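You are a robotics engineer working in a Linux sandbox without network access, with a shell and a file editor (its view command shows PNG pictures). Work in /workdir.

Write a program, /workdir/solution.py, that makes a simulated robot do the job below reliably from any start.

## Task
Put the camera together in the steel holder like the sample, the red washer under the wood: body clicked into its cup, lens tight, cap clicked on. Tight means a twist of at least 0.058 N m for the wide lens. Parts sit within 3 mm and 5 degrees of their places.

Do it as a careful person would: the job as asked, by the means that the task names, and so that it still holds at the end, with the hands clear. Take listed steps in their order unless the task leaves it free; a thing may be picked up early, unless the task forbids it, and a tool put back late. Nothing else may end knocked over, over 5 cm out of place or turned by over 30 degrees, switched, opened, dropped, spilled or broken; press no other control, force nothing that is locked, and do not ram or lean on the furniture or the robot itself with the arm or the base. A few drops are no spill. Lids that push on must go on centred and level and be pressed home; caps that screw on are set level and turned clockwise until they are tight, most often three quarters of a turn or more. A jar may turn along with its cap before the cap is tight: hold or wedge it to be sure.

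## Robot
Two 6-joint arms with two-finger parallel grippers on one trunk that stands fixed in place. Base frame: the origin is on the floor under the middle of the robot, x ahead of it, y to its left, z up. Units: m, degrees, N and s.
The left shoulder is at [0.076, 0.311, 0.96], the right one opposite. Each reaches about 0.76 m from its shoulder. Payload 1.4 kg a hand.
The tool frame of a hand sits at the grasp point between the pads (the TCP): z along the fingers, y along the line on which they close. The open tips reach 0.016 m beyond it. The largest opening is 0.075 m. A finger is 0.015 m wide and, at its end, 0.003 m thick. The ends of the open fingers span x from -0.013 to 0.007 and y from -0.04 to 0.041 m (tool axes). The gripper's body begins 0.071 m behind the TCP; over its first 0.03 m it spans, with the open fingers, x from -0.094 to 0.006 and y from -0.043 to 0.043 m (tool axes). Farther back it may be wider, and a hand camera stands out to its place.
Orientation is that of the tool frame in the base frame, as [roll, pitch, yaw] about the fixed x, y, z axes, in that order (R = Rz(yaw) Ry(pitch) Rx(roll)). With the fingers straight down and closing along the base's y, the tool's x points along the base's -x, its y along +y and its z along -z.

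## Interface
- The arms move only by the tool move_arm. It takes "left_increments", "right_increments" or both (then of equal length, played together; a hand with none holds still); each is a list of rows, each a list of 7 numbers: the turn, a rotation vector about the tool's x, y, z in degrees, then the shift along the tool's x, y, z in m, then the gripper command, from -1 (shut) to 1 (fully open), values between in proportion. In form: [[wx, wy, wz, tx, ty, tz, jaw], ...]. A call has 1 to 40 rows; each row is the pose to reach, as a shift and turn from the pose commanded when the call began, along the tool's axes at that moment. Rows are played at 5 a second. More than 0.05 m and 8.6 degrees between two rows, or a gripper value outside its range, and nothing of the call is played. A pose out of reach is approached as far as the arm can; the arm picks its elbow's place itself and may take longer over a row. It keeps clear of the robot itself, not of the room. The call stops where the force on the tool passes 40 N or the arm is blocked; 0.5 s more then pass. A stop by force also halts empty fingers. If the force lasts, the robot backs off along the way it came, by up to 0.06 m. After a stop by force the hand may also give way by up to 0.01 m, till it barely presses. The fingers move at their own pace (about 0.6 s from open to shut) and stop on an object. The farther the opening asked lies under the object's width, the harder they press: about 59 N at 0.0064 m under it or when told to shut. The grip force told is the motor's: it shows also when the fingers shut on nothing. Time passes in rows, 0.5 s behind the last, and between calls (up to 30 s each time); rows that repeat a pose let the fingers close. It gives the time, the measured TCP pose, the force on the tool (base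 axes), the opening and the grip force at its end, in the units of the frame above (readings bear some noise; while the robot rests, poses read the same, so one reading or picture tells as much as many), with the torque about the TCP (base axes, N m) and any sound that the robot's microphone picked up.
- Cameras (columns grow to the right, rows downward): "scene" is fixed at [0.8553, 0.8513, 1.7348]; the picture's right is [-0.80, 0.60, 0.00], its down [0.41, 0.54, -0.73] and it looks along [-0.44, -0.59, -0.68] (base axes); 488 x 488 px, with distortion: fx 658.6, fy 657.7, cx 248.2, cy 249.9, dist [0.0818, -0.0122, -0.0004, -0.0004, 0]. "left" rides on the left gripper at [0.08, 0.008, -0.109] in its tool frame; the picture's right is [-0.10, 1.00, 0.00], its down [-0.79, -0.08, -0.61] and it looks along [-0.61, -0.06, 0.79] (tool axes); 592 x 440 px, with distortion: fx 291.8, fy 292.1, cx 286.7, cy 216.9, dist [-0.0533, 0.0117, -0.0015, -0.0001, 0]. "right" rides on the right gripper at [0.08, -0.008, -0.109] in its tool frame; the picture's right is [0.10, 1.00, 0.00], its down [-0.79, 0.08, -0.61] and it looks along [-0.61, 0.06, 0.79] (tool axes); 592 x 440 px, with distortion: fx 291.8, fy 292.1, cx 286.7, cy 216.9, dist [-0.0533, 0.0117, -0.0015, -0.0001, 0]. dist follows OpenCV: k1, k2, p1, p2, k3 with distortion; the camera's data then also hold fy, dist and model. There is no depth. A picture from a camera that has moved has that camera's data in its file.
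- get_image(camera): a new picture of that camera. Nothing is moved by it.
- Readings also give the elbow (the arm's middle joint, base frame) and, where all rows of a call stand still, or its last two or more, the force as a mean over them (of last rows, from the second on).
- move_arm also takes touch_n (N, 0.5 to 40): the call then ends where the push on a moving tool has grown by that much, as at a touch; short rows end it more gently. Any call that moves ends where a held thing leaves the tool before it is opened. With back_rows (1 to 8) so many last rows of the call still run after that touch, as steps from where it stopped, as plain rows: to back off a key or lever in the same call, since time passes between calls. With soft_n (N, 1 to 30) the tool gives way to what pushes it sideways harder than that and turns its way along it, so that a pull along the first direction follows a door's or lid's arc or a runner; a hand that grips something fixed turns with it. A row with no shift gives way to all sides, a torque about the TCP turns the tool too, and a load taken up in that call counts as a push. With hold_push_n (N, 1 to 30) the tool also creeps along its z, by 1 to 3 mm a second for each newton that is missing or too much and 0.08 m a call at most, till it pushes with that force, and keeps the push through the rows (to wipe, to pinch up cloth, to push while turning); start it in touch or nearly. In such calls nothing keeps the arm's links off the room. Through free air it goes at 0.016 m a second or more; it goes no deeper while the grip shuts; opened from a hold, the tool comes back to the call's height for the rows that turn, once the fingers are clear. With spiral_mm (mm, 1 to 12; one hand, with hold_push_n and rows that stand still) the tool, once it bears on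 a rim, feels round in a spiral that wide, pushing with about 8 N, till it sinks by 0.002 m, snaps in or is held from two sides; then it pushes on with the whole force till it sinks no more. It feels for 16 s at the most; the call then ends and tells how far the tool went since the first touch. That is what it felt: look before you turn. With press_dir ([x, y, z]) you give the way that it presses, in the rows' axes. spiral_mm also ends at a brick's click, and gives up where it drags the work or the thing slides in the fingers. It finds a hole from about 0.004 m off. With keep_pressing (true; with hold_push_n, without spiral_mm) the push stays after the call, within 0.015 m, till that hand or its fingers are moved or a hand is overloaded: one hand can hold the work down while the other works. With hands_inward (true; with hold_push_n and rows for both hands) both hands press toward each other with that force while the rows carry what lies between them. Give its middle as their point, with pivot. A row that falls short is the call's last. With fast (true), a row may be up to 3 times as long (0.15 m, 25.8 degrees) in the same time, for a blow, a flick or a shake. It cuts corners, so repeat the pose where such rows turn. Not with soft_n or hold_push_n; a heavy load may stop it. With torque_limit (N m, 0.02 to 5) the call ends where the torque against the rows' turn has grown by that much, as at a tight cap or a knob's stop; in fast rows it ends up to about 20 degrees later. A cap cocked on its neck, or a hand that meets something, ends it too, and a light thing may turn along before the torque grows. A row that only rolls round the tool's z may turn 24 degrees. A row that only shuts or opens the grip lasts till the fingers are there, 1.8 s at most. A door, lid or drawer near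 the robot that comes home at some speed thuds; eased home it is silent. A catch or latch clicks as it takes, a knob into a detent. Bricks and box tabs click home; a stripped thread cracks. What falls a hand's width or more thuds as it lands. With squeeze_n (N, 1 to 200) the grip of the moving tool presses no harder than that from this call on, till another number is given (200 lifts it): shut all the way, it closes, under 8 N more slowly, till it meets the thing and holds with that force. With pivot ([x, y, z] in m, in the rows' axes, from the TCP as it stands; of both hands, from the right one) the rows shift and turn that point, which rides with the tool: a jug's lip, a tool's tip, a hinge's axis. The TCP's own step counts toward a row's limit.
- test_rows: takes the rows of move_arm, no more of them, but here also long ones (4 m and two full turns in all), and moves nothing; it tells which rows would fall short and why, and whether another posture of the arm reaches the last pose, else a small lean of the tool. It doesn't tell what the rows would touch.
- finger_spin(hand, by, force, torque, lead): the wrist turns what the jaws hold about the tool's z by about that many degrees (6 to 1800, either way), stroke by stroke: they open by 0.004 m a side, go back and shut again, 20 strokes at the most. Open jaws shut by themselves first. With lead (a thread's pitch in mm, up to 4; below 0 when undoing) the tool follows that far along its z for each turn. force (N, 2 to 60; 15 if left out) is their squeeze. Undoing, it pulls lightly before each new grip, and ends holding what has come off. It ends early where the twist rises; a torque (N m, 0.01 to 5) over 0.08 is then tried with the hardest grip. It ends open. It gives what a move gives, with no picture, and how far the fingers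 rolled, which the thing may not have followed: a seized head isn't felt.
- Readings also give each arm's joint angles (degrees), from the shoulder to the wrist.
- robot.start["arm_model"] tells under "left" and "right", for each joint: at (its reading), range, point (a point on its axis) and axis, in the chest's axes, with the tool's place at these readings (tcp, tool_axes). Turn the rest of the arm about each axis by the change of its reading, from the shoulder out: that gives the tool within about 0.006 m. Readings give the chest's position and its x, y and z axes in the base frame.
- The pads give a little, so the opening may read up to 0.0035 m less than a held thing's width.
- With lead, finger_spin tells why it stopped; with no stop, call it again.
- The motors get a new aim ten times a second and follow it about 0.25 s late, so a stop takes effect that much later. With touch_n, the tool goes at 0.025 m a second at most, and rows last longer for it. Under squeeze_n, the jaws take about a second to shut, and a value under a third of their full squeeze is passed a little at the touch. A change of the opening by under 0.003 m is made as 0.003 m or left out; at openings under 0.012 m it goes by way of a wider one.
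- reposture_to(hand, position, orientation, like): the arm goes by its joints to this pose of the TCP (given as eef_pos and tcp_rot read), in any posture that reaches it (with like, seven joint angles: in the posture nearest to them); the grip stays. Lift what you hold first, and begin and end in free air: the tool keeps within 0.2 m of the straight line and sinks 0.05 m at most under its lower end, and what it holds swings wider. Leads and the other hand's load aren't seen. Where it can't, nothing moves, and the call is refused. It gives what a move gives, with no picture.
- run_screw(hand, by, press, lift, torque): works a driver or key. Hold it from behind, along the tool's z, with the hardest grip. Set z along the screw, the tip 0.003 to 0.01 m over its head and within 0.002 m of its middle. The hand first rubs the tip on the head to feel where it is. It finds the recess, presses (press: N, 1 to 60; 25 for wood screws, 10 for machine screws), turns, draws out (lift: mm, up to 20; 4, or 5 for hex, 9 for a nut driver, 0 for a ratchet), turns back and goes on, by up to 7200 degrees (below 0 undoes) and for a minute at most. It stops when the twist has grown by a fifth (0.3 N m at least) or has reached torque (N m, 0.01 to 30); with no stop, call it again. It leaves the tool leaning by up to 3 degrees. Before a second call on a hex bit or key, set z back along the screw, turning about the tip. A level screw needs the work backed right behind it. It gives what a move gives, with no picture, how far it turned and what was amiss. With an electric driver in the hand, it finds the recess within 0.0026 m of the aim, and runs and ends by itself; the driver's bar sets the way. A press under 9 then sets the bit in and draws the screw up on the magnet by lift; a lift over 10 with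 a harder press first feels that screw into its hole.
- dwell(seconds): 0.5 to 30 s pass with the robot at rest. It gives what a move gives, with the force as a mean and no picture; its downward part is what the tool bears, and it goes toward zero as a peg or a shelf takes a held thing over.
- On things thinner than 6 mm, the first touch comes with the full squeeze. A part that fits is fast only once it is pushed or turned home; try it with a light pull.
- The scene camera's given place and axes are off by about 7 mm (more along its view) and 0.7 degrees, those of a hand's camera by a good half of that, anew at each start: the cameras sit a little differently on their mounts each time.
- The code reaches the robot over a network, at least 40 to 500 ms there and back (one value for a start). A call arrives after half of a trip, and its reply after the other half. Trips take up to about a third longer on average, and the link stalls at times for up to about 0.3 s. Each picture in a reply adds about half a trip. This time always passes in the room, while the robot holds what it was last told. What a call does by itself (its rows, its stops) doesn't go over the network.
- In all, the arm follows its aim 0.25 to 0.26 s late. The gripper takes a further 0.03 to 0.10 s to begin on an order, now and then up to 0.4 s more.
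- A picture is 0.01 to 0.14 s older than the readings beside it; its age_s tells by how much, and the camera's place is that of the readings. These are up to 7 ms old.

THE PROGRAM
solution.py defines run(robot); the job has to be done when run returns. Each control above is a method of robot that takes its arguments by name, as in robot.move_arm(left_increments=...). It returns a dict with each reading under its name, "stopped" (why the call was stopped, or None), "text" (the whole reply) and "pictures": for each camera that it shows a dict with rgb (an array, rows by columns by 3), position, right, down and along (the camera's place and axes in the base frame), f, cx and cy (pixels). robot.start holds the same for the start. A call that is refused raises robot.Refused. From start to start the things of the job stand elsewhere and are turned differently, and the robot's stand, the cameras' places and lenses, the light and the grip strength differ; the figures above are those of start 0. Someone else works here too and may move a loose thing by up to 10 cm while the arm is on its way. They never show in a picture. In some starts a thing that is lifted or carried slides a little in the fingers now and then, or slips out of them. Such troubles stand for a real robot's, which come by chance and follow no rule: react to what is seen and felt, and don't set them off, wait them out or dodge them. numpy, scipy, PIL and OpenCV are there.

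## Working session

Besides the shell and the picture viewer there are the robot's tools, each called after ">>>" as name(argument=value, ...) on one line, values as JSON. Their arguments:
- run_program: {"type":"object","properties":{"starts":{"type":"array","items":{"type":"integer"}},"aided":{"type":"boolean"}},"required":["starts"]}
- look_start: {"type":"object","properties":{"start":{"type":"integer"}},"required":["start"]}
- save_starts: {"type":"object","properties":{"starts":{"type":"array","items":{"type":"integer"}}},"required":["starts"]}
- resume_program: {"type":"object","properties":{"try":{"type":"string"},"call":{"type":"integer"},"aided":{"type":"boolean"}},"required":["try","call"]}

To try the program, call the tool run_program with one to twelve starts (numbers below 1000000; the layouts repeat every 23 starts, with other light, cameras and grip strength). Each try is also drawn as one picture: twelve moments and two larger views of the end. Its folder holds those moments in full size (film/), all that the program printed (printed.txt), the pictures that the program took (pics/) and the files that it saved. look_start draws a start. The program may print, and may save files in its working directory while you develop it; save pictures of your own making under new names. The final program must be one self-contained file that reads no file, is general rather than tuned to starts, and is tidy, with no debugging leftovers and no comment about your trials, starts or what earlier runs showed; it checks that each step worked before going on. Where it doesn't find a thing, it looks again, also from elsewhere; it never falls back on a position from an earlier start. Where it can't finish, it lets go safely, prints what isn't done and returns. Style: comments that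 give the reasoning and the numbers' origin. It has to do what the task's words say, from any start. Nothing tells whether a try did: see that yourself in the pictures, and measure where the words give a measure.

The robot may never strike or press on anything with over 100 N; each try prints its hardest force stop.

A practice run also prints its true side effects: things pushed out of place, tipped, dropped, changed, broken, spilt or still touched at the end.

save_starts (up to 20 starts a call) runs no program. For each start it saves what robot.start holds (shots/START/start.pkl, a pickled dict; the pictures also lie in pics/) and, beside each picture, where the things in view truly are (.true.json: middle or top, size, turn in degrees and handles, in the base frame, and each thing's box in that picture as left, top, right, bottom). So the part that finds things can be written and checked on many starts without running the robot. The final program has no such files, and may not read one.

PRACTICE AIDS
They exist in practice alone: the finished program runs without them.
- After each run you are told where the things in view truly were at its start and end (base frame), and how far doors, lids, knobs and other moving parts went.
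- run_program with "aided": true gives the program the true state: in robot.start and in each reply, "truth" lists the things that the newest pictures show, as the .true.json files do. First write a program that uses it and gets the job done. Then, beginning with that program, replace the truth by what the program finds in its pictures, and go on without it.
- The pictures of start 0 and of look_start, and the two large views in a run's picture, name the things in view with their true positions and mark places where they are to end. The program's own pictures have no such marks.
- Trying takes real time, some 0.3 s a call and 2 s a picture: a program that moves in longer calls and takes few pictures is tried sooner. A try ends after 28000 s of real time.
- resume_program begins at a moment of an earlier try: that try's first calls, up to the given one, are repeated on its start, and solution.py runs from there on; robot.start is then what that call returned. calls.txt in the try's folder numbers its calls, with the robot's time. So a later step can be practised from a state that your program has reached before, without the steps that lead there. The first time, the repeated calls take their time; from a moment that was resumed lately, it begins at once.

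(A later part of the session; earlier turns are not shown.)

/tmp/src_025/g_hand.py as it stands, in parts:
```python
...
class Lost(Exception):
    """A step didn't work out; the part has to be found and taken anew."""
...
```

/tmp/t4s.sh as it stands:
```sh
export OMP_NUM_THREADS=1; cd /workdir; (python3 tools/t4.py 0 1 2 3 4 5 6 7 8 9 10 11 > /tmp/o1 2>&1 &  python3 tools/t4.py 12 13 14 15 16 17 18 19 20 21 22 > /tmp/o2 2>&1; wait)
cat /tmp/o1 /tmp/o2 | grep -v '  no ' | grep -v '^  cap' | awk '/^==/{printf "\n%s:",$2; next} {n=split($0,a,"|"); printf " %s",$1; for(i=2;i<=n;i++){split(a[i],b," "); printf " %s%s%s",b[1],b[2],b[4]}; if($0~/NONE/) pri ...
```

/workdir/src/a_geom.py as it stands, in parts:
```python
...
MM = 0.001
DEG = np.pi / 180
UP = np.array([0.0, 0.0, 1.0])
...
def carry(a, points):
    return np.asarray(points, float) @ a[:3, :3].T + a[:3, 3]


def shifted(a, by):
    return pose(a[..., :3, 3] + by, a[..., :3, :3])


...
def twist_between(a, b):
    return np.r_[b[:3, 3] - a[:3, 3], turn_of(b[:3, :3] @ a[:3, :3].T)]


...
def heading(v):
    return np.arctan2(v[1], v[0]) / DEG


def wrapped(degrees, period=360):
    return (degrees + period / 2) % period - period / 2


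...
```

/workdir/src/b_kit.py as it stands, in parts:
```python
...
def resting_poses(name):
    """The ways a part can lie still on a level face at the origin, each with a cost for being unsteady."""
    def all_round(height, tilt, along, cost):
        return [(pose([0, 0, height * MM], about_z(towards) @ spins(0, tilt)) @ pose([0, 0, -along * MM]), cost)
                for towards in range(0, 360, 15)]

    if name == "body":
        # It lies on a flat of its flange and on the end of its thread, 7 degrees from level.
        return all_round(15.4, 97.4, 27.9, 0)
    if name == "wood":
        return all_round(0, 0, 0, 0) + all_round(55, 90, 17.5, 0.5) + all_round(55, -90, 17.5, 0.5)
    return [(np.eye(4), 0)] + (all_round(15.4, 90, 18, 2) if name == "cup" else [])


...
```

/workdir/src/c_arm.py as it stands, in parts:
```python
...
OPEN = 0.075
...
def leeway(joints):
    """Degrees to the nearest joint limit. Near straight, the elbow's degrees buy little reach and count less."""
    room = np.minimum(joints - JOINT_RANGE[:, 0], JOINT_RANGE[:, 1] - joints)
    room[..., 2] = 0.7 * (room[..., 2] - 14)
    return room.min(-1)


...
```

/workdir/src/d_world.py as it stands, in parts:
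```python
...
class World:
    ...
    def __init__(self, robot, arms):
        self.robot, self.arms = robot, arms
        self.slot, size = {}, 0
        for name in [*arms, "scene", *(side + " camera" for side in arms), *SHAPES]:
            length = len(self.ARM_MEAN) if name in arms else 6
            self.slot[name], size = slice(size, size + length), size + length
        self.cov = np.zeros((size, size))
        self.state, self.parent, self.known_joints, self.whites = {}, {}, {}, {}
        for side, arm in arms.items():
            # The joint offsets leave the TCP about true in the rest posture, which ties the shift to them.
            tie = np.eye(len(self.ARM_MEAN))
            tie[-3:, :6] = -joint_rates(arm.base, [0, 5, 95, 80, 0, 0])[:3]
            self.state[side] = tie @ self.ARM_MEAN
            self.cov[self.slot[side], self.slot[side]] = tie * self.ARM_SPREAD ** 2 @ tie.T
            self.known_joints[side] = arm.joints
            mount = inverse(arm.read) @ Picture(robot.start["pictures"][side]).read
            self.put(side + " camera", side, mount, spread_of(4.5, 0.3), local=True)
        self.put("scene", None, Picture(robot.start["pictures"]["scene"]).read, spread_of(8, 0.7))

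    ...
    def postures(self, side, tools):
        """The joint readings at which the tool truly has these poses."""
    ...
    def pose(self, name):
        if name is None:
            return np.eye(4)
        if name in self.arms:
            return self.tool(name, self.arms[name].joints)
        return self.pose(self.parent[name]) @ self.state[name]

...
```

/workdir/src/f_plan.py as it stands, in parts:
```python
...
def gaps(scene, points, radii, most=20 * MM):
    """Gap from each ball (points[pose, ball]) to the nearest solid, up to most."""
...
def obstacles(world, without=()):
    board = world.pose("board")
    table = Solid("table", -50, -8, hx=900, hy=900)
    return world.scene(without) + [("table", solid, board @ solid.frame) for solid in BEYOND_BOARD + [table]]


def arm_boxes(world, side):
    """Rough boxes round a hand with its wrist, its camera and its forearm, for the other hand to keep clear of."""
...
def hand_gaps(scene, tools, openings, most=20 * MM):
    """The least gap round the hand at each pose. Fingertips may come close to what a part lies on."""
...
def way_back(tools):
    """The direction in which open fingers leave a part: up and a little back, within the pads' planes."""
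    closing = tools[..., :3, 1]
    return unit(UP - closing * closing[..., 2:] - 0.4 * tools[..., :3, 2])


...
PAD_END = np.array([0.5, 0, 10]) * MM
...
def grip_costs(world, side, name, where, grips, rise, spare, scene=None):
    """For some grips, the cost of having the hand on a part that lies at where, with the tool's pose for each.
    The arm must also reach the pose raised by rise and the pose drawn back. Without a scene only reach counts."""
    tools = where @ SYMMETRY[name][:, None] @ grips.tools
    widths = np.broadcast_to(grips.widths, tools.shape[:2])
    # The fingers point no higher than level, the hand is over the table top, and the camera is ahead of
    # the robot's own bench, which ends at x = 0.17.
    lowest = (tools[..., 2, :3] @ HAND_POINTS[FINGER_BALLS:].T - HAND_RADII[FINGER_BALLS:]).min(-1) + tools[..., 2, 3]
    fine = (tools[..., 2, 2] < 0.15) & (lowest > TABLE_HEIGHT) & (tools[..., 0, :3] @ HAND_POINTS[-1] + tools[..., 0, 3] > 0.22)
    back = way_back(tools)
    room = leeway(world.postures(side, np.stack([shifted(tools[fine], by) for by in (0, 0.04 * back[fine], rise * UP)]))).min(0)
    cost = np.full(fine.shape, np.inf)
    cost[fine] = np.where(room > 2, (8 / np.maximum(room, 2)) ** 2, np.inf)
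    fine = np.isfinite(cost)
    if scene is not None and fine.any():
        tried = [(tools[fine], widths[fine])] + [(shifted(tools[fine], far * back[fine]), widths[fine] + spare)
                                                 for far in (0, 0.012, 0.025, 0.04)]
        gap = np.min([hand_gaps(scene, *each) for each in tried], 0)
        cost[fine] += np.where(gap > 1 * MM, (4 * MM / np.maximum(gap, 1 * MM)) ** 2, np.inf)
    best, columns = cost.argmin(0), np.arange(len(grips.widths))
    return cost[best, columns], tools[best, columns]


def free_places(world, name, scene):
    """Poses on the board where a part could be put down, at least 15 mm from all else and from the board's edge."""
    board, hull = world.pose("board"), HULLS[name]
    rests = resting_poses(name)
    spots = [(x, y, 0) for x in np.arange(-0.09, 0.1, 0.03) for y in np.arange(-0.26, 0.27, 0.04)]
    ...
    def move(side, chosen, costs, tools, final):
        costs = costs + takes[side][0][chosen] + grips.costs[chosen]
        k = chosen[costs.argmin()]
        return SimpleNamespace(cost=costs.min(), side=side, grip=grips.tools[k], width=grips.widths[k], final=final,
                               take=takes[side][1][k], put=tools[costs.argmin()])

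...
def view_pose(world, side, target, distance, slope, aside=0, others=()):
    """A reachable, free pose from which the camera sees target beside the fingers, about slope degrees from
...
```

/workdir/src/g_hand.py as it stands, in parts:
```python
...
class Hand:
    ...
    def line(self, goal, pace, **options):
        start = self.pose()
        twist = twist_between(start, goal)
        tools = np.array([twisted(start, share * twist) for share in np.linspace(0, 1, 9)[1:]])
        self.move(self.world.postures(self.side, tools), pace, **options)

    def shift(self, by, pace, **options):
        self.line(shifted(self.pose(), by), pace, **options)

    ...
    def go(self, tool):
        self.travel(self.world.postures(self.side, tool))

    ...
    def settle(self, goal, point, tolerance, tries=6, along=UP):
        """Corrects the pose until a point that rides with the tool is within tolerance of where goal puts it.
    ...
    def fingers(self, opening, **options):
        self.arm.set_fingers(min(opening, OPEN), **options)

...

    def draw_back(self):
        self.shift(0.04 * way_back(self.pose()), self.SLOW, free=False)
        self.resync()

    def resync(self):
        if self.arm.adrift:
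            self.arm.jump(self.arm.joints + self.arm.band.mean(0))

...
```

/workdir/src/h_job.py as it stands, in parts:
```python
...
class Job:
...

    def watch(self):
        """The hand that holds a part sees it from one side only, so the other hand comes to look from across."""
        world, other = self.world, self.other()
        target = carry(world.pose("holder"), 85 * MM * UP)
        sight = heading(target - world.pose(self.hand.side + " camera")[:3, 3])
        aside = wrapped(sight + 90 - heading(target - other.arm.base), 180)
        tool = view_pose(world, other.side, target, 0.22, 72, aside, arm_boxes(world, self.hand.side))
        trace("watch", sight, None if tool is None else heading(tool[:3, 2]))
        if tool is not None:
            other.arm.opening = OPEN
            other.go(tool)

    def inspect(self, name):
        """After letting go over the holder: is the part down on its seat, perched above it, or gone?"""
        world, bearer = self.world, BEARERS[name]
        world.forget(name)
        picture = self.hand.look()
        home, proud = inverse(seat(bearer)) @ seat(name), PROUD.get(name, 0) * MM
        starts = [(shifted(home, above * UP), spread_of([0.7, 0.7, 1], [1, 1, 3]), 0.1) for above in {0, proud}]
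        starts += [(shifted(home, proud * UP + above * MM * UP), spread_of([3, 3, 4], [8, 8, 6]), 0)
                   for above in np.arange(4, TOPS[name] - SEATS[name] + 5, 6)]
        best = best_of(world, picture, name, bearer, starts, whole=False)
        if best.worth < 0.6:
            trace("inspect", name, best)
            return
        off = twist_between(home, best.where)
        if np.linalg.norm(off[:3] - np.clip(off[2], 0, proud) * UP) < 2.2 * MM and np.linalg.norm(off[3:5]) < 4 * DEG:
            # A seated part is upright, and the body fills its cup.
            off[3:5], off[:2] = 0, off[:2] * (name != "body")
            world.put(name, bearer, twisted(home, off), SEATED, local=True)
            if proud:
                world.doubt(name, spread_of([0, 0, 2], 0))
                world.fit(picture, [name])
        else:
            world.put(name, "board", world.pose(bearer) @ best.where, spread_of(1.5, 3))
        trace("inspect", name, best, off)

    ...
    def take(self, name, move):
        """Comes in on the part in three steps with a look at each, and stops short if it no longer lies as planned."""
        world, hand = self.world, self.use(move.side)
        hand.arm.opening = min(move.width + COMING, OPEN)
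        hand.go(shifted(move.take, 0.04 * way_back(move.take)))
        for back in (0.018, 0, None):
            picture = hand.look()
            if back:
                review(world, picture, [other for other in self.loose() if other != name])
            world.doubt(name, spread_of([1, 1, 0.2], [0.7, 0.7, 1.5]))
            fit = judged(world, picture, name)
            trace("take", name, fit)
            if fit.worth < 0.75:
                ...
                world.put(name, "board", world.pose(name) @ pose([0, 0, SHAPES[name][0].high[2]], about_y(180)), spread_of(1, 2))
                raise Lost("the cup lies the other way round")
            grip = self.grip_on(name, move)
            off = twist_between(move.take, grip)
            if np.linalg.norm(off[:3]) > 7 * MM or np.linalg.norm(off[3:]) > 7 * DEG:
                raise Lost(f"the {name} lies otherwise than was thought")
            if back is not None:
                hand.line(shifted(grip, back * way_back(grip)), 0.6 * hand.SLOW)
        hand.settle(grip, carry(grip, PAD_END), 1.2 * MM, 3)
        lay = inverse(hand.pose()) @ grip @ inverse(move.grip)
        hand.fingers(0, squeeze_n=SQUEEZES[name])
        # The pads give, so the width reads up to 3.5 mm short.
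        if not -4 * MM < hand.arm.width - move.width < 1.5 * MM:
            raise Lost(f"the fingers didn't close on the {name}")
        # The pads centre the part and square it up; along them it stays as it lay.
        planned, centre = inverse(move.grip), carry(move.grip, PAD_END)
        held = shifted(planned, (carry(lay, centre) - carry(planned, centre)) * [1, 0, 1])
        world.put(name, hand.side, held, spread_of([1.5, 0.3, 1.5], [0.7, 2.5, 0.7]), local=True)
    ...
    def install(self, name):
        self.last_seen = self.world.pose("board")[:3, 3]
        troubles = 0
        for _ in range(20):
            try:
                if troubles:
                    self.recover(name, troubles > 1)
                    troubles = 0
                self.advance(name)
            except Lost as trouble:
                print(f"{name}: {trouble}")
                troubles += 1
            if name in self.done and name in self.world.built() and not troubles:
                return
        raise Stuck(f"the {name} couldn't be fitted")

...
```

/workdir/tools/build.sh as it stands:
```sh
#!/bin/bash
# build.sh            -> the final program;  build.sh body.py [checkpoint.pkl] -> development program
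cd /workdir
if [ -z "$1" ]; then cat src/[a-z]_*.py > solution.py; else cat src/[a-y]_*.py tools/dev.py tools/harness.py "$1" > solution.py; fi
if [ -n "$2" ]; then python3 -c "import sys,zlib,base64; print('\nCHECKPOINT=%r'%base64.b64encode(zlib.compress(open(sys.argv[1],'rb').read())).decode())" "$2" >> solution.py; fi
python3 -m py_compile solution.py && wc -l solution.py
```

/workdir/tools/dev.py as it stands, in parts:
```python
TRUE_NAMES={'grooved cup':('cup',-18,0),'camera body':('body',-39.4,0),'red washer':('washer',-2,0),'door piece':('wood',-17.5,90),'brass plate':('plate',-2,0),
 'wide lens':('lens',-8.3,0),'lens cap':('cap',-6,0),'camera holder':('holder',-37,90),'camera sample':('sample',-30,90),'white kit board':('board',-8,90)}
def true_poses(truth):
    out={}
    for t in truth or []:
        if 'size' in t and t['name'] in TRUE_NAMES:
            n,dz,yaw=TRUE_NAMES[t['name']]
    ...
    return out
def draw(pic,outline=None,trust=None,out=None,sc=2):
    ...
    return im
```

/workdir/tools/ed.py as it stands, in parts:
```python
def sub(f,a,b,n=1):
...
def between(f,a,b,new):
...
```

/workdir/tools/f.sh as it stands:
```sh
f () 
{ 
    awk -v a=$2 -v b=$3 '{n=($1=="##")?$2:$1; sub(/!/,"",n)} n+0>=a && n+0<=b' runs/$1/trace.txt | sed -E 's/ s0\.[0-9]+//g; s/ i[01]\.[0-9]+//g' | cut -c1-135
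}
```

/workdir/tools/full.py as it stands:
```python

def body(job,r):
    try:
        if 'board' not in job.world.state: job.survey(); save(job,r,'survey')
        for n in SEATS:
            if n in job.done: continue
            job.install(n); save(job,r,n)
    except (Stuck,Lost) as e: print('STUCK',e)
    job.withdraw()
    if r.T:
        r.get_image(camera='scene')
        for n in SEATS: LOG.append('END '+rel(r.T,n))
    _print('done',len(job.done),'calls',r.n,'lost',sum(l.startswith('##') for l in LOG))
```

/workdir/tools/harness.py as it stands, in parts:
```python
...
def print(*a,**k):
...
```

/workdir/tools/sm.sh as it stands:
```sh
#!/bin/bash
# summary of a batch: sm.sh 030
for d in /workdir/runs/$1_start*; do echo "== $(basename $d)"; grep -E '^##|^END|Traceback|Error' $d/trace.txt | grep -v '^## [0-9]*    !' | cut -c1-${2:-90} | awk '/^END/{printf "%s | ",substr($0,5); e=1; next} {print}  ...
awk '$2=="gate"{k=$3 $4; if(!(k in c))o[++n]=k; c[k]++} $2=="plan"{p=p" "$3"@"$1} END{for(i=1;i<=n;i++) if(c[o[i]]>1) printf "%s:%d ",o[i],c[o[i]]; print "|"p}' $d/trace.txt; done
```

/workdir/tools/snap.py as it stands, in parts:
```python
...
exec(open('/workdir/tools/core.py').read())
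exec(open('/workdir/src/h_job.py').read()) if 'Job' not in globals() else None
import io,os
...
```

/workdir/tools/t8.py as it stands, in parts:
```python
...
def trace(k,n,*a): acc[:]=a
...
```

```bash
cd /workdir; export OMP_NUM_THREADS=1; python3 - <<'E'
exec(open('/workdir/tools/ed.py').read())
sub('b_kit.py','all_round(55, 90, 17.5, 0.5) + all_round(55, -90, 17.5, 0.5)','all_round(55, 90, 17.5, 3) + all_round(55, -90, 17.5, 3)')
sub('g_hand.py','''    def draw_back(self):
        self.shift(0.04 * way_back(self.pose()), self.SLOW, free=False)
''','''    def backed(self, tool):
        """A pose drawn back by 40 mm, or by more if something would still stand between the fingers."""
        tools = shifted(tool, np.outer([0.04, 0.055, 0.07, 0.085, 0.1], way_back(tool)))
        clear = hand_gaps(obstacles(self.world), tools, 0) > 4 * MM
        return tools[np.argmax(clear & (leeway(self.world.postures(self.side, tools)) > -3))]

    def draw_back(self):
        self.line(self.backed(self.pose()), self.SLOW, free=False)
''')
sub('h_job.py','hand.go(shifted(move.take, 0.04 * way_back(move.take)))','hand.go(hand.backed(move.take))')
sub('h_job.py','''        hand.settle(grip, carry(grip, PAD_END), 1.2 * MM, 3)
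''','''        if np.linalg.norm(twist_between(hand.pose(), grip)[:3]) > 12 * MM:
            raise Lost(f"something keeps the hand from the {name}")
        hand.settle(grip, carry(grip, PAD_END), 1.2 * MM, 3)
''')
sub('f_plan.py','''        cost[fine] += np.where(gap > 1 * MM, (4 * MM / np.maximum(gap, 1 * MM)) ** 2, np.inf)
''','''        cost[fine] += np.where(gap > 1 * MM, (4 * MM / np.maximum(gap, 1 * MM)) ** 2, np.inf)
        # The camera should have the part in view as the hand comes in.
        eyes = (tools[fine] @ world.state[side + " camera"])[:, :3, 3] + 0.015 * back[fine]
        cost[fine] += 3 * (gaps(scene, np.linspace(eyes, tools[fine][:, :3, 3], 11, axis=1)[:, 1:8], 0).min(1) < 0)
    # What has gone wrong from one direction is tried from another, at least 20 degrees away.
    for mishap in world.mishaps:
        cost += 2 * ((np.linalg.norm(tools[..., :3, 3] - mishap[:3, 3], axis=-1) < 0.07)
                     & ((tools[..., :3, :3] * mishap[:3, :3]).sum((-1, -2)) > 1 + 2 * np.cos(20 * DEG)))
''')
sub('d_world.py','''        self.state, self.parent, self.known_joints, self.whites = {}, {}, {}, {}
''','''        self.state, self.parent, self.known_joints, self.whites = {}, {}, {}, {}
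        # The hand's poses at which a step with the present part has failed.
        self.mishaps = []
''')
sub('h_job.py','''        self.last_seen = self.world.pose("board")[:3, 3]
        troubles = 0
''','''        self.last_seen, self.world.mishaps = self.world.pose("board")[:3, 3], []
        troubles = 0
''')
sub('h_job.py','''                print(f"{name}: {trouble}")
''','''                print(f"{name}: {trouble}")
                self.world.mishaps.append(self.hand.pose())
''')
between('h_job.py','    def watch(self):','    def inspect(self','''    def watch(self):
        """The hand that holds a part sees it from one side only, so the other hand comes to look from across:
        at flat parts from higher up, for edge-on they show too little. If it stops short, it looks from there."""
        world, other = self.world, self.other()
        target = carry(world.pose("holder"), 85 * MM * UP)
        sight = heading(target - world.pose(self.hand.side + " camera")[:3, 3])
        aside = wrapped(sight + 90 - heading(target - other.arm.base), 180)
        slope = 72 if self.hand.held in ("cup", "body") else 58
        tool = view_pose(world, other.side, target, 0.22, slope, aside, arm_boxes(world, self.hand.side))
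        trace("watch", sight, None if tool is None else heading(tool[:3, 2]))
        if tool is not None:
            other.arm.opening = OPEN
            with contextlib.suppress(Lost):
                other.go(tool)
            other.resync()

''')
E
bash /tmp/t4s.sh
```

```text
0:
1: wood rc11.6z19 rc1.6z18 2.3s;
2: body rc4.8z50 0.6s;
3: body lc7.9z47 lc0.6z42 2.5s;
4: body lc8.8z47 rc0.7z43 1.2s; wood rc11.7z16 lc1.9z18 2.4s; plate lc11.5z7 rc3.2z7 5.2s;
5: body lc7.5z47 lc0.7z42 2.9s; wood rc12.4z19 rc2.1z18 2.2s;
6: cup rc10.6z27 lc1.6z27 22.5s; wood rc12.1z19 rc2.1z18 2.4s;
7: body lc7.5z43 0.2s;
8: body lc4.0z51 0.5s;
9: wood rc11.9z16 rc1.7z18 2.2s;
10: wood rc12.0z16 rc1.6z18 2.3s;
11: body lc7.7z44 lc0.7z42 3.7s;
12: wood rc11.4z19 rc1.6z18 2.3s;
13:
14: body lc8.7z54 lc0.8z43 3.5s; wood rc12.9z16 lc1.6z18 2.1s;
15:
16:
17: body lc8.5z44 lc0.6z42 3.7s;
18: body lc8.8z8 lc0.7z43 3.6s;
19: body lc8.8z56 lc0.6z42 3.9s; wood lc11.9z16 lc1.7z18 2.2s;
20: wood rc13.0z16 lc3.0z18 2.3s;
21: body rc11.4z7 rc0.7z42 2.0s; wood rc11.6z16 rc1.6z18 2.2s;
22: cup lc10.3z27 lc1.5z27 14.3s; body lc7.6z43 0.3s; wood lc11.8z16 lc1.8z18 2.3s;
```

```bash
cd /workdir; tools/build.sh tools/full.py
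```

```text
2116 solution.py
```

>>> run_program(starts=[7,21,1,5,0,9,14,22], aided=true)

```text
start 7: the program ran to its end; ended at 1154 s after 426 calls; force stops 0; side effects: none; picture: runs/032_start7/film.png
truly, at the start (base frame, m): grooved cup middle [0.413, 0.171, 0.776], turned -163.0 degrees; red washer middle [0.44, 0.115, 0.767], turned -90.0 degrees; door piece middle [0.36, 0.066, 0.774], turned -82.0 degrees; brass plate middle [0.535, 0.12, 0.767], turned -90.0 degrees; camera body middle [0.494, 0.048, 0.772], turned -70.0 degrees; wide lens middle [0.426, -0.335, 0.766], turned 141.0 degrees; lens cap middle [0.363, -0.028, 0.762], turned 11.0 degrees; white kit board middle [0.495, -0.09, 0.766], turned -90.0 degrees; camera holder middle [0.555, -0.09, 0.795], turned -90.0 degrees; camera sample middle [0.543, -0.28, 0.788], turned -90.0 degrees; left mouse button middle [0.637, 0.319, 0.763], turned to -0.0 degrees (shut 0.0, open 2.0)
truly, at the end (base frame, m): door piece middle [0.554, -0.089, 0.833], turned -92.0 degrees; brass plate middle [0.555, -0.089, 0.852], turned -89.0 degrees; wide lens middle [0.555, -0.09, 0.862], turned 168.0 degrees; lens cap middle [0.555, -0.089, 0.87], turned 75.0 degrees; camera sample middle [0.543, -0.28, 0.788], turned -90.0 degrees
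truly, parts that move: left mouse button turns from 0 (shut) to 2 (open) degrees: -0 at the start, -0 to -0 on the way, -0 at the end; right mouse button turns from 0 (shut) to 2 (open) degrees: -0 at the start, -0 to -0 on the way, -0 at the end; camera antenna turns from 0 (shut) to 90 (open) degrees: 1.3 at the start, 1.3 to 1.3 on the way, 1.3 at the end; right control key slides from 0 (shut) to 2 (open) mm: -0 at the start, -0 to -0 on the way, -0 at the end; right alt key slides from 0 (shut) to 2 (open) mm: -0 at the start, -0 to -0 on the way, -0 at the end; scroll wheel turns from 0 (shut) to 360 (open) degrees: -0 at the start, -0 to -0 on the way, -0 at the end; down arrow key slides from 0 (shut) to 2 (open) mm: -0 at the start, -0 to -0 on the way, -0 at the end; focus ring turns from 0 (shut) to 120 (open) degrees: 60 at the start, 60 to 60 on the way, 60 at the end
done 7 calls 426 lost 0

start 21: the program ran to its end; ended at 590 s after 306 calls; force stops 0; side effects: none; picture: runs/032_start21/film.png
truly, at the start (base frame, m): grooved cup middle [0.435, 0.032, 0.776], turned 174.0 degrees; red washer middle [0.49, 0.165, 0.767], turned -90.0 degrees; door piece middle [0.503, 0.041, 0.775], turned -75.0 degrees; brass plate middle [0.585, 0.17, 0.767], turned -90.0 degrees; camera body middle [0.618, 0.071, 0.772], turned 179.0 degrees; wide lens middle [0.446, -0.063, 0.766], turned 127.0 degrees; lens cap middle [0.413, 0.129, 0.762], turned -10.0 degrees; white kit board middle [0.545, -0.04, 0.766], turned -90.0 degrees; camera holder middle [0.605, -0.04, 0.795], turned -90.0 degrees; camera sample middle [0.593, -0.23, 0.788], turned -90.0 degrees
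truly, at the end (base frame, m): grooved cup middle [0.613, -0.036, 0.788], turned 175.0 degrees; red washer middle [0.613, -0.036, 0.813], turned -118.0 degrees; door piece middle [0.613, -0.036, 0.833], turned 82.0 degrees; brass plate middle [0.585, 0.17, 0.767], turned -90.0 degrees; camera body middle [0.613, -0.036, 0.823], turned 82.0 degrees; lens cap middle [0.413, 0.129, 0.762], turned -10.0 degrees; camera holder middle [0.613, -0.036, 0.795], turned -99.0 degrees; white kit board middle [0.545, -0.04, 0.766], turned -90.0 degrees; camera sample middle [0.593, -0.23, 0.788], turned -90.0 degrees; usb cable middle [0.837, 0.033, 0.755]; camera antenna middle [0.838, 0.1, 0.817], turned to 1.3 degrees (shut 0.0, open 90.0); fisheye lens middle [0.851, 0.108, 0.835], turned -90.0 degrees; focus ring middle [0.851, 0.108, 0.824], turned to 60.0 degrees (shut 0.0, open 120.0); usb charger middle [0.88, -0.027, 0.782], turned -163.0 degrees; big usb plug middle [0.853, 0.067, 0.754], turned -19.0 degrees; door camera middle [0.851, 0.108, 0.792], turned -152.0 degrees
truly, parts that move: left mouse button turns from 0 (shut) to 2 (open) degrees: -0 at the start, -0 to -0 on the way, -0 at the end; scroll wheel turns from 0 (shut) to 360 (open) degrees: -0 at the start, -0 to -0 on the way, -0 at the end; right mouse button turns from 0 (shut) to 2 (open) degrees: -0 at the start, -0 to -0 on the way, -0 at the end; left arrow key slides from 0 (shut) to 2 (open) mm: -0 at the start, -0 to -0 on the way, -0 at the end; right control key slides from 0 (shut) to 2 (open) mm: -0 at the start, -0 to -0 on the way, -0 at the end; right alt key slides from 0 (shut) to 2 (open) mm: -0 at the start, -0 to -0 on the way, -0 at the end; camera antenna turns from 0 (shut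) to 90 (open) degrees: 1.3 at the start, 1.3 to 1.3 on the way, 1.3 at the end; focus ring turns from 0 (shut) to 120 (open) degrees: 60 at the start, 60 to 60 on the way, 60 at the end
done 4 calls 306 lost 21

start 1: the program ran to its end; ended at 765 s after 423 calls; force stops 0; side effects: none; picture: runs/032_start1/film.png
truly, at the start (base frame, m): grooved cup middle [0.431, 0.081, 0.776], turned 41.0 degrees; red washer middle [0.49, 0.165, 0.767], turned -90.0 degrees; door piece middle [0.43, -0.274, 0.775], turned -112.0 degrees; brass plate middle [0.585, 0.17, 0.767], turned -90.0 degrees; camera body middle [0.43, 0.141, 0.772], turned -60.0 degrees; wide lens middle [0.545, 0.085, 0.766], turned 13.0 degrees; lens cap middle [0.416, -0.021, 0.763], turned 6.0 degrees; white kit board middle [0.545, -0.04, 0.766], turned -90.0 degrees; camera sample middle [0.593, -0.23, 0.788], turned -90.0 degrees; camera holder middle [0.605, -0.04, 0.795], turned -90.0 degrees
truly, at the end (base frame, m): grooved cup middle [0.614, -0.038, 0.791], turned -51.0 degrees; door piece middle [0.613, -0.05, 0.834], turned 57.0 degrees; brass plate middle [0.585, 0.17, 0.767], turned -90.0 degrees; camera body middle [0.614, -0.047, 0.825], turned 78.0 degrees; wide lens middle [0.545, 0.085, 0.766], turned 13.0 degrees; lens cap middle [0.415, -0.021, 0.762], turned 6.0 degrees; camera sample middle [0.593, -0.23, 0.788], turned -90.0 degrees
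truly, parts that move: left mouse button turns from 0 (shut) to 2 (open) degrees: -0 at the start, -0 to -0 on the way, -0 at the end; scroll wheel turns from 0 (shut) to 360 (open) degrees: -0 at the start, -0 to -0 on the way, -0 at the end; right mouse button turns from 0 (shut) to 2 (open) degrees: -0 at the start, -0 to -0 on the way, -0 at the end; camera antenna turns from 0 (shut) to 90 (open) degrees: 1.3 at the start, 1.3 to 1.3 on the way, 1.3 at the end; down arrow key slides from 0 (shut) to 2 (open) mm: -0 at the start, -0 to -0 on the way, -0 at the end; left arrow key slides from 0 (shut) to 2 (open) mm: -0 at the start, -0 to -0 on the way, -0 at the end; focus ring turns from 0 (shut) to 120 (open) degrees: 60 at the start, 60 to 60 on the way, 60 at the end; right alt key slides from 0 (shut) to 2 (open) mm: -0 at the start, -0 to -0 on the way, -0 at the end
done 4 calls 423 lost 22

start 5: the program ran to its end; ended at 1295 s after 513 calls; force stops 0; side effects: none; picture: runs/032_start5/film.png
truly, at the start (base frame, m): grooved cup middle [0.498, 0.087, 0.776], turned -115.0 degrees; red washer middle [0.54, 0.265, 0.767], turned -90.0 degrees; door piece middle [0.533, -0.09, 0.775], turned -90.0 degrees; brass plate middle [0.635, 0.27, 0.767], turned -90.0 degrees; camera body middle [0.468, 0.151, 0.769], turned -77.0 degrees; wide lens middle [0.501, 0.024, 0.766], turned 32.0 degrees; lens cap middle [0.471, -0.08, 0.764], turned -140.0 degrees; camera sample middle [0.643, -0.13, 0.788], turned -90.0 degrees; white kit board middle [0.595, 0.06, 0.766], turned -90.0 degrees
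truly, at the end (base frame, m): door piece middle [0.655, 0.059, 0.833], turned -92.0 degrees; brass plate middle [0.656, 0.059, 0.852], turned -134.0 degrees; wide lens middle [0.656, 0.059, 0.862], turned -52.0 degrees; lens cap middle [0.655, 0.059, 0.87], turned -65.0 degrees
truly, parts that move: left mouse button turns from 0 (shut) to 2 (open) degrees: -0 at the start, -0 to -0 on the way, -0 at the end; right mouse button turns from 0 (shut) to 2 (open) degrees: -0 at the start, -0 to -0 on the way, -0 at the end; left arrow key slides from 0 (shut) to 2 (open) mm: -0 at the start, -0 to -0 on the way, -0 at the end; right control key slides from 0 (shut) to 2 (open) mm: -0 at the start, -0 to -0 on the way, -0 at the end; right alt key slides from 0 (shut) to 2 (open) mm: -0 at the start, -0 to -0 on the way, -0 at the end; right arrow key slides from 0 (shut) to 2 (open) mm: -0 at the start, -0 to -0 on the way, -0 at the end; camera antenna turns from 0 (shut) to 90 (open) degrees: 1.3 at the start, 1.3 to 1.3 on the way, 1.3 at the end; power bank button slides from 0 (shut) to 2 (open) mm: -0 at the start, -0 to -0 on the way, -0 at the end
done 7 calls 513 lost 3

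start 0: the program ran to its end; ended at 1499 s after 525 calls; force stops 0; side effects: none; picture: runs/032_start0/film.png
truly, at the start (base frame, m): grooved cup middle [0.42, 0.341, 0.766], turned -3.0 degrees; red washer middle [0.44, 0.215, 0.767], turned -90.0 degrees; door piece middle [0.41, -0.232, 0.775], turned -95.0 degrees; brass plate middle [0.535, 0.22, 0.767], turned -90.0 degrees; camera body middle [0.395, 0.112, 0.772], turned -109.0 degrees; wide lens middle [0.481, 0.032, 0.766], turned -109.0 degrees; lens cap middle [0.364, -0.115, 0.762], turned 76.0 degrees; white kit board middle [0.495, 0.01, 0.766], turned -90.0 degrees; camera sample middle [0.543, -0.18, 0.788], turned -90.0 degrees; camera holder middle [0.555, 0.01, 0.795], turned -90.0 degrees; left mouse button middle [0.637, 0.419, 0.763], turned to -0.0 degrees (shut 0.0, open 2.0)
truly, at the end (base frame, m): grooved cup middle [0.555, 0.01, 0.788], turned -48.0 degrees; door piece middle [0.555, 0.01, 0.833], turned -90.0 degrees; brass plate middle [0.555, 0.01, 0.852], turned -106.0 degrees; wide lens middle [0.555, 0.01, 0.862], turned 155.0 degrees; lens cap middle [0.555, 0.01, 0.868], turned -174.0 degrees; camera sample middle [0.543, -0.18, 0.788], turned -90.0 degrees
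truly, parts that move: left mouse button turns from 0 (shut) to 2 (open) degrees: -0 at the start, -0 to -0 on the way, -0 at the end; right mouse button turns from 0 (shut) to 2 (open) degrees: -0 at the start, -0 to -0 on the way, -0 at the end; camera antenna turns from 0 (shut) to 90 (open) degrees: 1.3 at the start, 1.3 to 1.3 on the way, 1.3 at the end; left arrow key slides from 0 (shut) to 2 (open) mm: -0 at the start, -0 to -0 on the way, -0 at the end; right control key slides from 0 (shut) to 2 (open) mm: -0 at the start, -0 to -0 on the way, -0 at the end; right alt key slides from 0 (shut) to 2 (open) mm: -0 at the start, -0 to -0 on the way, -0 at the end; scroll wheel turns from 0 (shut) to 360 (open) degrees: -0 at the start, -0 to -0 on the way, -0 at the end; focus ring turns from 0 (shut) to 120 (open) degrees: 60 at the start, 60 to 60 on the way, 60 at the end
done 7 calls 525 lost 2

start 9: the program ran to its end; ended at 1139 s after 442 calls; force stops 0; side effects: none; picture: runs/032_start9/film.png
truly, at the start (base frame, m): grooved cup middle [0.693, 0.3, 0.776], turned 75.0 degrees; red washer middle [0.54, 0.315, 0.767], turned -90.0 degrees; door piece middle [0.495, -0.08, 0.775], turned -139.0 degrees; brass plate middle [0.635, 0.32, 0.767], turned -90.0 degrees; camera body middle [0.487, 0.159, 0.772], turned 128.0 degrees; wide lens middle [0.46, 0.37, 0.763], turned 11.0 degrees; lens cap middle [0.497, 0.083, 0.764], turned 7.0 degrees; white kit board middle [0.595, 0.11, 0.766], turned -90.0 degrees; camera sample middle [0.643, -0.08, 0.788], turned -90.0 degrees
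truly, at the end (base frame, m): grooved cup middle [0.656, 0.109, 0.788], turned 55.0 degrees; door piece middle [0.656, 0.109, 0.833], turned -91.0 degrees; brass plate middle [0.656, 0.109, 0.852], turned 176.0 degrees; wide lens middle [0.656, 0.109, 0.862], turned -138.0 degrees; lens cap middle [0.656, 0.109, 0.87], turned -68.0 degrees
truly, parts that move: left mouse button turns from 0 (shut) to 2 (open) degrees: -0 at the start, -0 to -0 on the way, -0 at the end; right mouse button turns from 0 (shut) to 2 (open) degrees: -0 at the start, -0 to -0 on the way, -0 at the end; camera antenna turns from 0 (shut) to 90 (open) degrees: 1.3 at the start, 1.3 to 1.3 on the way, 1.3 at the end; focus ring turns from 0 (shut) to 120 (open) degrees: 60 at the start, 60 to 60 on the way, 60 at the end; power bank button slides from 0 (shut) to 2 (open) mm: -0 at the start, -0 to -0 on the way, -0 at the end; right arrow key slides from 0 (shut) to 2 (open) mm: -0 at the start, -0 to -0 on the way, -0 at the end; space key slides from 0 (shut) to 2 (open) mm: -0 at the start, -0 to -0 on the way, -0 at the end; down arrow key slides from 0 (shut) to 2 (open) mm: -0 at the start, -0 to -0 on the way, -0 at the end
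done 7 calls 442 lost 0

start 14: the program ran to its end; ended at 1263 s after 515 calls; force stops 0; side effects: none; picture: runs/032_start14/film.png
truly, at the start (base frame, m): grooved cup middle [0.421, 0.101, 0.776], turned 9.0 degrees; red washer middle [0.49, 0.265, 0.767], turned -90.0 degrees; door piece middle [0.447, -0.165, 0.775], turned -138.0 degrees; brass plate middle [0.585, 0.27, 0.767], turned -90.0 degrees; camera body middle [0.589, 0.348, 0.772], turned 155.0 degrees; wide lens middle [0.527, 0.179, 0.766], turned 150.0 degrees; lens cap middle [0.412, 0.199, 0.761], turned -69.0 degrees; white kit board middle [0.545, 0.06, 0.766], turned -90.0 degrees; camera sample middle [0.593, -0.13, 0.788], turned -90.0 degrees; camera holder middle [0.605, 0.06, 0.795], turned -90.0 degrees
truly, at the end (base frame, m): door piece middle [0.605, 0.059, 0.833], turned -91.0 degrees; brass plate middle [0.605, 0.06, 0.852], turned -68.0 degrees; wide lens middle [0.605, 0.06, 0.862], turned 51.0 degrees; lens cap middle [0.606, 0.06, 0.87], turned -147.0 degrees
truly, parts that move: left mouse button turns from 0 (shut) to 2 (open) degrees: -0 at the start, -0 to -0 on the way, -0 at the end; right mouse button turns from 0 (shut) to 2 (open) degrees: -0 at the start, -0 to -0 on the way, -0 at the end; camera antenna turns from 0 (shut) to 90 (open) degrees: 1.3 at the start, 1.3 to 1.3 on the way, 1.3 at the end; left arrow key slides from 0 (shut) to 2 (open) mm: -0 at the start, -0 to -0 on the way, -0 at the end; right arrow key slides from 0 (shut) to 2 (open) mm: -0 at the start, -0 to -0 on the way, -0 at the end; scroll wheel turns from 0 (shut) to 360 (open) degrees: -0 at the start, -0 to -0 on the way, -0 at the end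; focus ring turns from 0 (shut) to 120 (open) degrees: 60 at the start, 60 to 60 on the way, 60 at the end; power bank button slides from 0 (shut) to 2 (open) mm: -0 at the start, -0 to -0 on the way, -0 at the end
done 7 calls 515 lost 3

start 22: the program ran to its end; ended at 1476 s after 595 calls; force stops 0; side effects: none; picture: runs/032_start22/film.png
truly, at the start (base frame, m): grooved cup middle [0.491, 0.387, 0.765], turned -174.0 degrees; red washer middle [0.49, 0.265, 0.767], turned -90.0 degrees; door piece middle [0.436, -0.163, 0.775], turned 112.0 degrees; brass plate middle [0.585, 0.27, 0.767], turned -90.0 degrees; camera body middle [0.63, 0.183, 0.772], turned 152.0 degrees; wide lens middle [0.446, 0.148, 0.766], turned -140.0 degrees; lens cap middle [0.444, -0.018, 0.764], turned 123.0 degrees; camera sample middle [0.593, -0.13, 0.788], turned -90.0 degrees; white kit board middle [0.545, 0.06, 0.766], turned -90.0 degrees; camera holder middle [0.605, 0.06, 0.795], turned -90.0 degrees
truly, at the end (base frame, m): door piece middle [0.605, 0.06, 0.833], turned -91.0 degrees; brass plate middle [0.605, 0.06, 0.852], turned 177.0 degrees; wide lens middle [0.605, 0.06, 0.862], turned 105.0 degrees; lens cap middle [0.605, 0.06, 0.868], turned 124.0 degrees
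truly, parts that move: left mouse button turns from 0 (shut) to 2 (open) degrees: -0 at the start, -0 to -0 on the way, -0 at the end; right mouse button turns from 0 (shut) to 2 (open) degrees: -0 at the start, -0 to -0 on the way, -0 at the end; left arrow key slides from 0 (shut) to 2 (open) mm: -0 at the start, -0 to -0 on the way, -0 at the end; right arrow key slides from 0 (shut) to 2 (open) mm: -0 at the start, -0 to -0 on the way, -0 at the end; right control key slides from 0 (shut) to 2 (open) mm: -0 at the start, -0 to -0 on the way, -0 at the end; right alt key slides from 0 (shut) to 2 (open) mm: -0 at the start, -0 to -0 on the way, -0 at the end; scroll wheel turns from 0 (shut) to 360 (open) degrees: -0 at the start, -0 to -0 on the way, -0 at the end; camera antenna turns from 0 (shut) to 90 (open) degrees: 1.3 at the start, 1.3 to 1.3 on the way, 1.3 at the end
done 7 calls 595 lost 4
```

```bash
cd /workdir; tools/sm.sh 032 | uniq -f2 -c | cut -c5-260
```

```text
  1 == 032_start0
  1 ## 124 body: the body has slid in the fingers
  1 ## 240 wood: the wood isn't where it was
  1 cup 0.0 0.0 12.0 t0 y-48 | body 0.0 0.0 25.6 t0 y88 | washer -1.0 -1.0 53.0 t0 y-178 | wood 0.0 0.0 57.5 t0 y0 | plate 0.0 0.0 92.0 t0 y-106 | lens 0.0 0.0 95.7 t0 y155 | cap 0.0 0.0 104.0 t0 y-174 | 
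  1 cup53:4 body47.5:2 washer104:2 washer87.5:3 wood74:4 | cup@12 cup@32 body@112 body@126 washer@183 wood@237 wood@245 plate@314 lens@342 cap@478
  1 == 032_start1
  1 ## 183 wood: the wood has slid in the fingers
 20 ## 359 plate: out of reach
  1 ## 418 STUCK the plate couldn't be fitted
  1 cup 2.6 0.4 15.6 t15 y-41 | body -9.1 -11.6 28.9 t15 y88 | washer 1.2 -10.3 55.1 t15 y-119 | wood -3.5 -13.3 59.1 t15 y157 | plate -65.1 196.7 7.0 t0 y-80 | lens -89.8 106.0 -0.3 t0 y23 | cap -200.0 -18.7 -1.5 t23 y16 | 
  1 body29.7:2 wood87.5:10 wood74:12 | cup@13 body@82 washer@130 wood@165 wood@185 wood@193 plate@358 plate@362 plate@366
  1 == 032_start14
  1 ## 115 body: the body has slid in the fingers
  1 ## 230 wood: the wood lies otherwise than was thought
  1 ## 243 wood: the wood has slid in the fingers
  1 cup 0.0 0.0 12.0 t0 y-31 | body 0.0 0.0 25.6 t0 y86 | washer 0.0 0.0 53.0 t0 y-45 | wood 0.0 -1.0 57.5 t0 y-1 | plate 0.0 0.0 92.0 t0 y-68 | lens 0.0 0.0 95.7 t0 y51 | cap 1.0 0.0 106.0 t0 y-147 | 
  1 cup53:2 cup24.3:2 washer104:2 washer87.5:2 lens104:3 | cup@18 body@85 body@106 body@117 washer@153 wood@201 wood@221 wood@233 wood@245 plate@277 lens@309 cap@464
  1 == 032_start21
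 20 ## 246 plate: out of reach
  1 ## 303 STUCK the plate couldn't be fitted
  1 cup 0.0 0.0 12.0 t0 y-176 | body 0.0 0.0 25.6 t0 y91 | washer 0.0 0.0 53.0 t0 y-109 | wood 0.0 0.0 57.5 t0 y-179 | plate -59.9 199.1 7.0 t0 y-81 | lens -160.7 -52.8 -0.3 t0 y136 | cap -223.3 133.7 -1.6 t20 y-1 | 
  1 cup53:2 wood87.5:2 | cup@13 body@73 body@92 washer@140 wood@175 wood@196 plate@245
  1 == 032_start22
  1 ## 120 body: the body has slid in the fingers
  2 ## 199 washer: the washer has slid in the fingers
  1 ## 342 plate: stopped in row 13 (left hand): the held thing left the tool; the commanded p
  1 cup 0.0 0.0 12.0 t0 y95 | body 0.0 0.0 25.6 t0 y87 | washer 0.0 0.0 53.0 t0 y-67 | wood 0.0 0.0 57.5 t0 y-1 | plate 0.0 0.0 92.0 t0 y177 | lens 0.0 0.0 95.7 t0 y105 | cap 0.0 0.0 104.0 t0 y124 | 
  1 wood87.5:3 | cup@13 cup@32 body@106 body@122 body@130 washer@183 washer@201 washer@210 wood@255 wood@277 plate@332 plate@349 lens@386 cap@540
  1 == 032_start5
  1 ## 98 body: stopped in row 5 (left hand): the held thing left the tool; the commanded pose
  1 ## 117 body: the body has slid in the fingers
  1 ## 221 wood: the wood isn't where it was
  1 cup 0.0 -1.0 12.0 t0 y-146 | body 0.0 -1.0 25.6 t0 y86 | washer 0.0 -1.0 53.0 t0 y-52 | wood -1.0 -1.0 57.5 t0 y-2 | plate 0.0 -1.0 92.0 t0 y-134 | lens 0.0 -1.0 95.7 t0 y-52 | cap -1.0 -1.0 106.0 t0 y-65 | 
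  1 | cup@13 body@85 body@104 body@119 body@129 washer@182 wood@216 wood@227 wood@247 plate@285 lens@336 cap@472
  1 == 032_start7
  1 cup 0.0 0.0 12.0 t0 y133 | body 0.0 0.0 25.6 t0 y86 | washer 0.0 1.0 53.0 t0 y-107 | wood -1.0 1.0 57.5 t0 y-2 | plate 0.0 1.0 92.0 t0 y-89 | lens 0.0 0.0 95.7 t0 y168 | cap 0.0 1.0 106.0 t0 y75 | 
  1 wood87.5:2 | cup@13 body@87 washer@135 wood@168 plate@208 lens@242 cap@379
  1 == 032_start9
  1 cup 0.0 0.0 12.0 t0 y54 | body 0.0 0.0 25.6 t0 y86 | washer 0.0 0.0 53.0 t0 y-162 | wood 0.0 0.0 57.5 t0 y-2 | plate 0.0 0.0 92.0 t0 y175 | lens 0.0 0.0 95.7 t0 y-139 | cap 0.0 0.0 106.0 t0 y-69 | 
  1 washer87.5:2 | cup@13 body@78 washer@122 wood@161 wood@182 plate@232 lens@262 cap@395
```

```bash
cd /workdir; . tools/f.sh; f 032_start21 173 250 | cut -c1-150; python3 tools/lg.py 032_start21 236 250 | grep -v pic
```

```text
175 inspect washer [w1.59] [ 0.3  0.1  0.1  0.   0.  -0. ] T: 0.0 0.0 53.0 t0 y-111 E: -0.1 0.1 53.4 t0 y-0
175 plan wood right relay c11.8 w50 take(h105 l50) put(h105 l40)
179 take wood [w1.59] T: -102.0 81.0 -0.5 t0 y15 E: -102.0 81.9 0.2 t0 y15
181 take wood [w1.58] T: -102.0 81.0 -0.5 t0 y15 E: -102.3 81.8 0.2 t0 y15
183 take wood [w1.65] T: -102.0 81.0 -0.5 t0 y15 E: -102.5 81.8 0.4 t0 y14
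187 held wood [w1.72] [w1.62] T: -101.0 81.0 21.5 t0 y15 E: -102.1 81.0 23.0 t1 y-166
190 held wood [w1.72] [w1.62] T: -124.3 45.8 77.0 t90 y-146 E: -125.5 80.1 76.8 t89 y14
192 held wood [w1.74] [w1.64] T: -108.5 45.3 62.0 t90 y-102 E: -122.6 77.3 61.2 t89 y15
196 plan wood right final c1.5 w35 take(h16 l80) put(h-10 l90)
199 take wood [w1.44] T: -117.2 78.4 55.0 t90 y39 E: -124.4 79.4 55.2 t91 y15
201 take wood [w1.49] T: -117.2 78.4 55.0 t90 y39 E: -123.9 78.6 55.6 t90 y15
203 take wood [w1.55] T: -117.2 78.4 55.0 t90 y39 E: -123.9 78.8 55.5 t90 y15
207 held wood [w1.41] [w1.28] T: -125.1 76.7 79.0 t90 y62 E: -124.2 77.7 79.3 t90 y15
209 watch 11.6 -21.9
213 held wood [w3.26] [w3.08] [w3.09] T: -1.6 0.0 116.5 t2 y179 E: 0.8 0.9 116.7 t2 y-2
216 held wood [w3.12] [w3.00] [w2.93] T: -2.0 1.0 108.5 t0 y180 E: -0.1 1.4 108.7 t0 y0
219 held wood [w3.21] [w3.01] [w3.03] T: -3.3 0.0 99.5 t1 y180 E: -1.5 0.5 99.9 t1 y0
219 gate wood 104 99.9 T: -3.3 0.0 99.5 t1 y180 E: -1.5 0.5 99.9 t1 y0
225 held wood [w3.15] [w2.96] [w2.94] T: -1.3 0.0 90.5 t1 y179 E: 0.4 -0.4 90.6 t1 y-1
228 held wood [w3.19] [w2.98] [w3.00] T: -1.0 0.0 88.5 t0 y179 E: 0.6 0.1 88.8 t0 y-1
231 held wood [w3.21] [w2.99] [w3.01] T: -1.0 0.0 86.5 t0 y179 E: 0.2 -0.1 86.3 t0 y-1
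231 gate wood 87.5 86.3 T: -1.0 0.0 86.5 t0 y179 E: 0.2 -0.1 86.3 t0 y-1
234 held wood [w3.18] [w2.97] [w3.00] T: -1.3 0.0 85.5 t1 y179 E: 0.2 -0.1 85.9 t0 y-1
234 gate wood 87.5 85.9 T: -1.3 0.0 85.5 t1 y179 E: 0.2 -0.1 85.9 t0 y-1
238 held wood [w3.23] [w3.01] [w3.03] T: -1.0 0.0 78.5 t0 y180 E: 0.5 0.3 78.3 t1 y-0
241 held wood [w3.17] [w2.95] [w2.95] T: -1.3 -1.0 71.5 t1 y180 E: -0.5 -0.4 72.0 t1 y-0
241 gate wood 74 72.0 T: -1.3 -1.0 71.5 t1 y180 E: -0.5 -0.4 72.0 t1 y-0
245 inspect wood [w1.48] [ 0.1 -0.  -0.   0.   0.   0.1] T: -1.0 0.0 57.5 t0 y180 E: -0.1 0.1 57.2 t0 y0
245 plan plate left final c2.8 w46 take(h-53 l49) put(h-30 l49)
   !246 right hand out of reach, approached as far as the arm can: row 10 (row 10: the arm would meet the other arm; short by 0.015 m a
## 246 plate: out of reach
   !249 left hand out of reach, approached as far as the arm can: row 1 (row 1: the arm would meet the other arm; short by 0.006 m and 
## 249 plate: out of reach
236 move r 10 jaw-1.00  w34.5 g55 [ 6.025e+02 -3.000e-01  8.528e+02] [43.7, 74.0, 0.0, 72.9, -54.4, 142.1, -87.6] 
239 move r 12 jaw-1.00  w34.5 g54 [601.9  -1.4 846.4] [43.7, 74.7, 0.0, 72.9, -54.7, 142.0, -87.6] 
242 move r 15 jaw-1.00  w34.5 g55 [ 6.023e+02 -8.000e-01  8.312e+02] [43.6, 77.9, 0.0, 70.9, -57.2, 141.6, -88.7] 
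243 move r 2 jaw0.13  w42.6 g0 [601.9  -0.  830.9] [43.7, 78.0, 0.0, 70.8, -57.1, 141.6, -88.7] 
244 move r 14 jaw0.13  w42.6 g0 [562.    5.7 828.4] [47.3, 74.3, 0.0, 80.7, -62.9, 145.0, -88.4] 
246 move r 29 jaw0.13  w42.6 g0 [616.7 -44.1 894.6] [39.2, 62.2, 0.0, 83.2, -50.4, 138.2, -80.0] 
247 move l 2 jaw1.00  w75.1 g0 [ 489.9   -2.5 1004.9] [36.6, 41.3, 0.0, 45.6, 61.2, 97.2, 9.6] 
248 move l 2 jaw1.00  w75.1 g0 [ 489.9   -2.5 1004.9] [36.6, 41.3, 0.0, 45.6, 61.2, 97.2, 9.6] 
249 move l 14 jaw1.00  w75.1 g0 [ 489.5   -2.8 1005.1] [36.7, 41.3, 0.0, 45.6, 61.2, 97.2, 9.6] 
250 move l 2 jaw1.00  w75.1 g0 [ 489.5   -2.9 1005. ] [36.7, 41.3, 0.0, 45.6, 61.3, 97.2, 9.6] 
```

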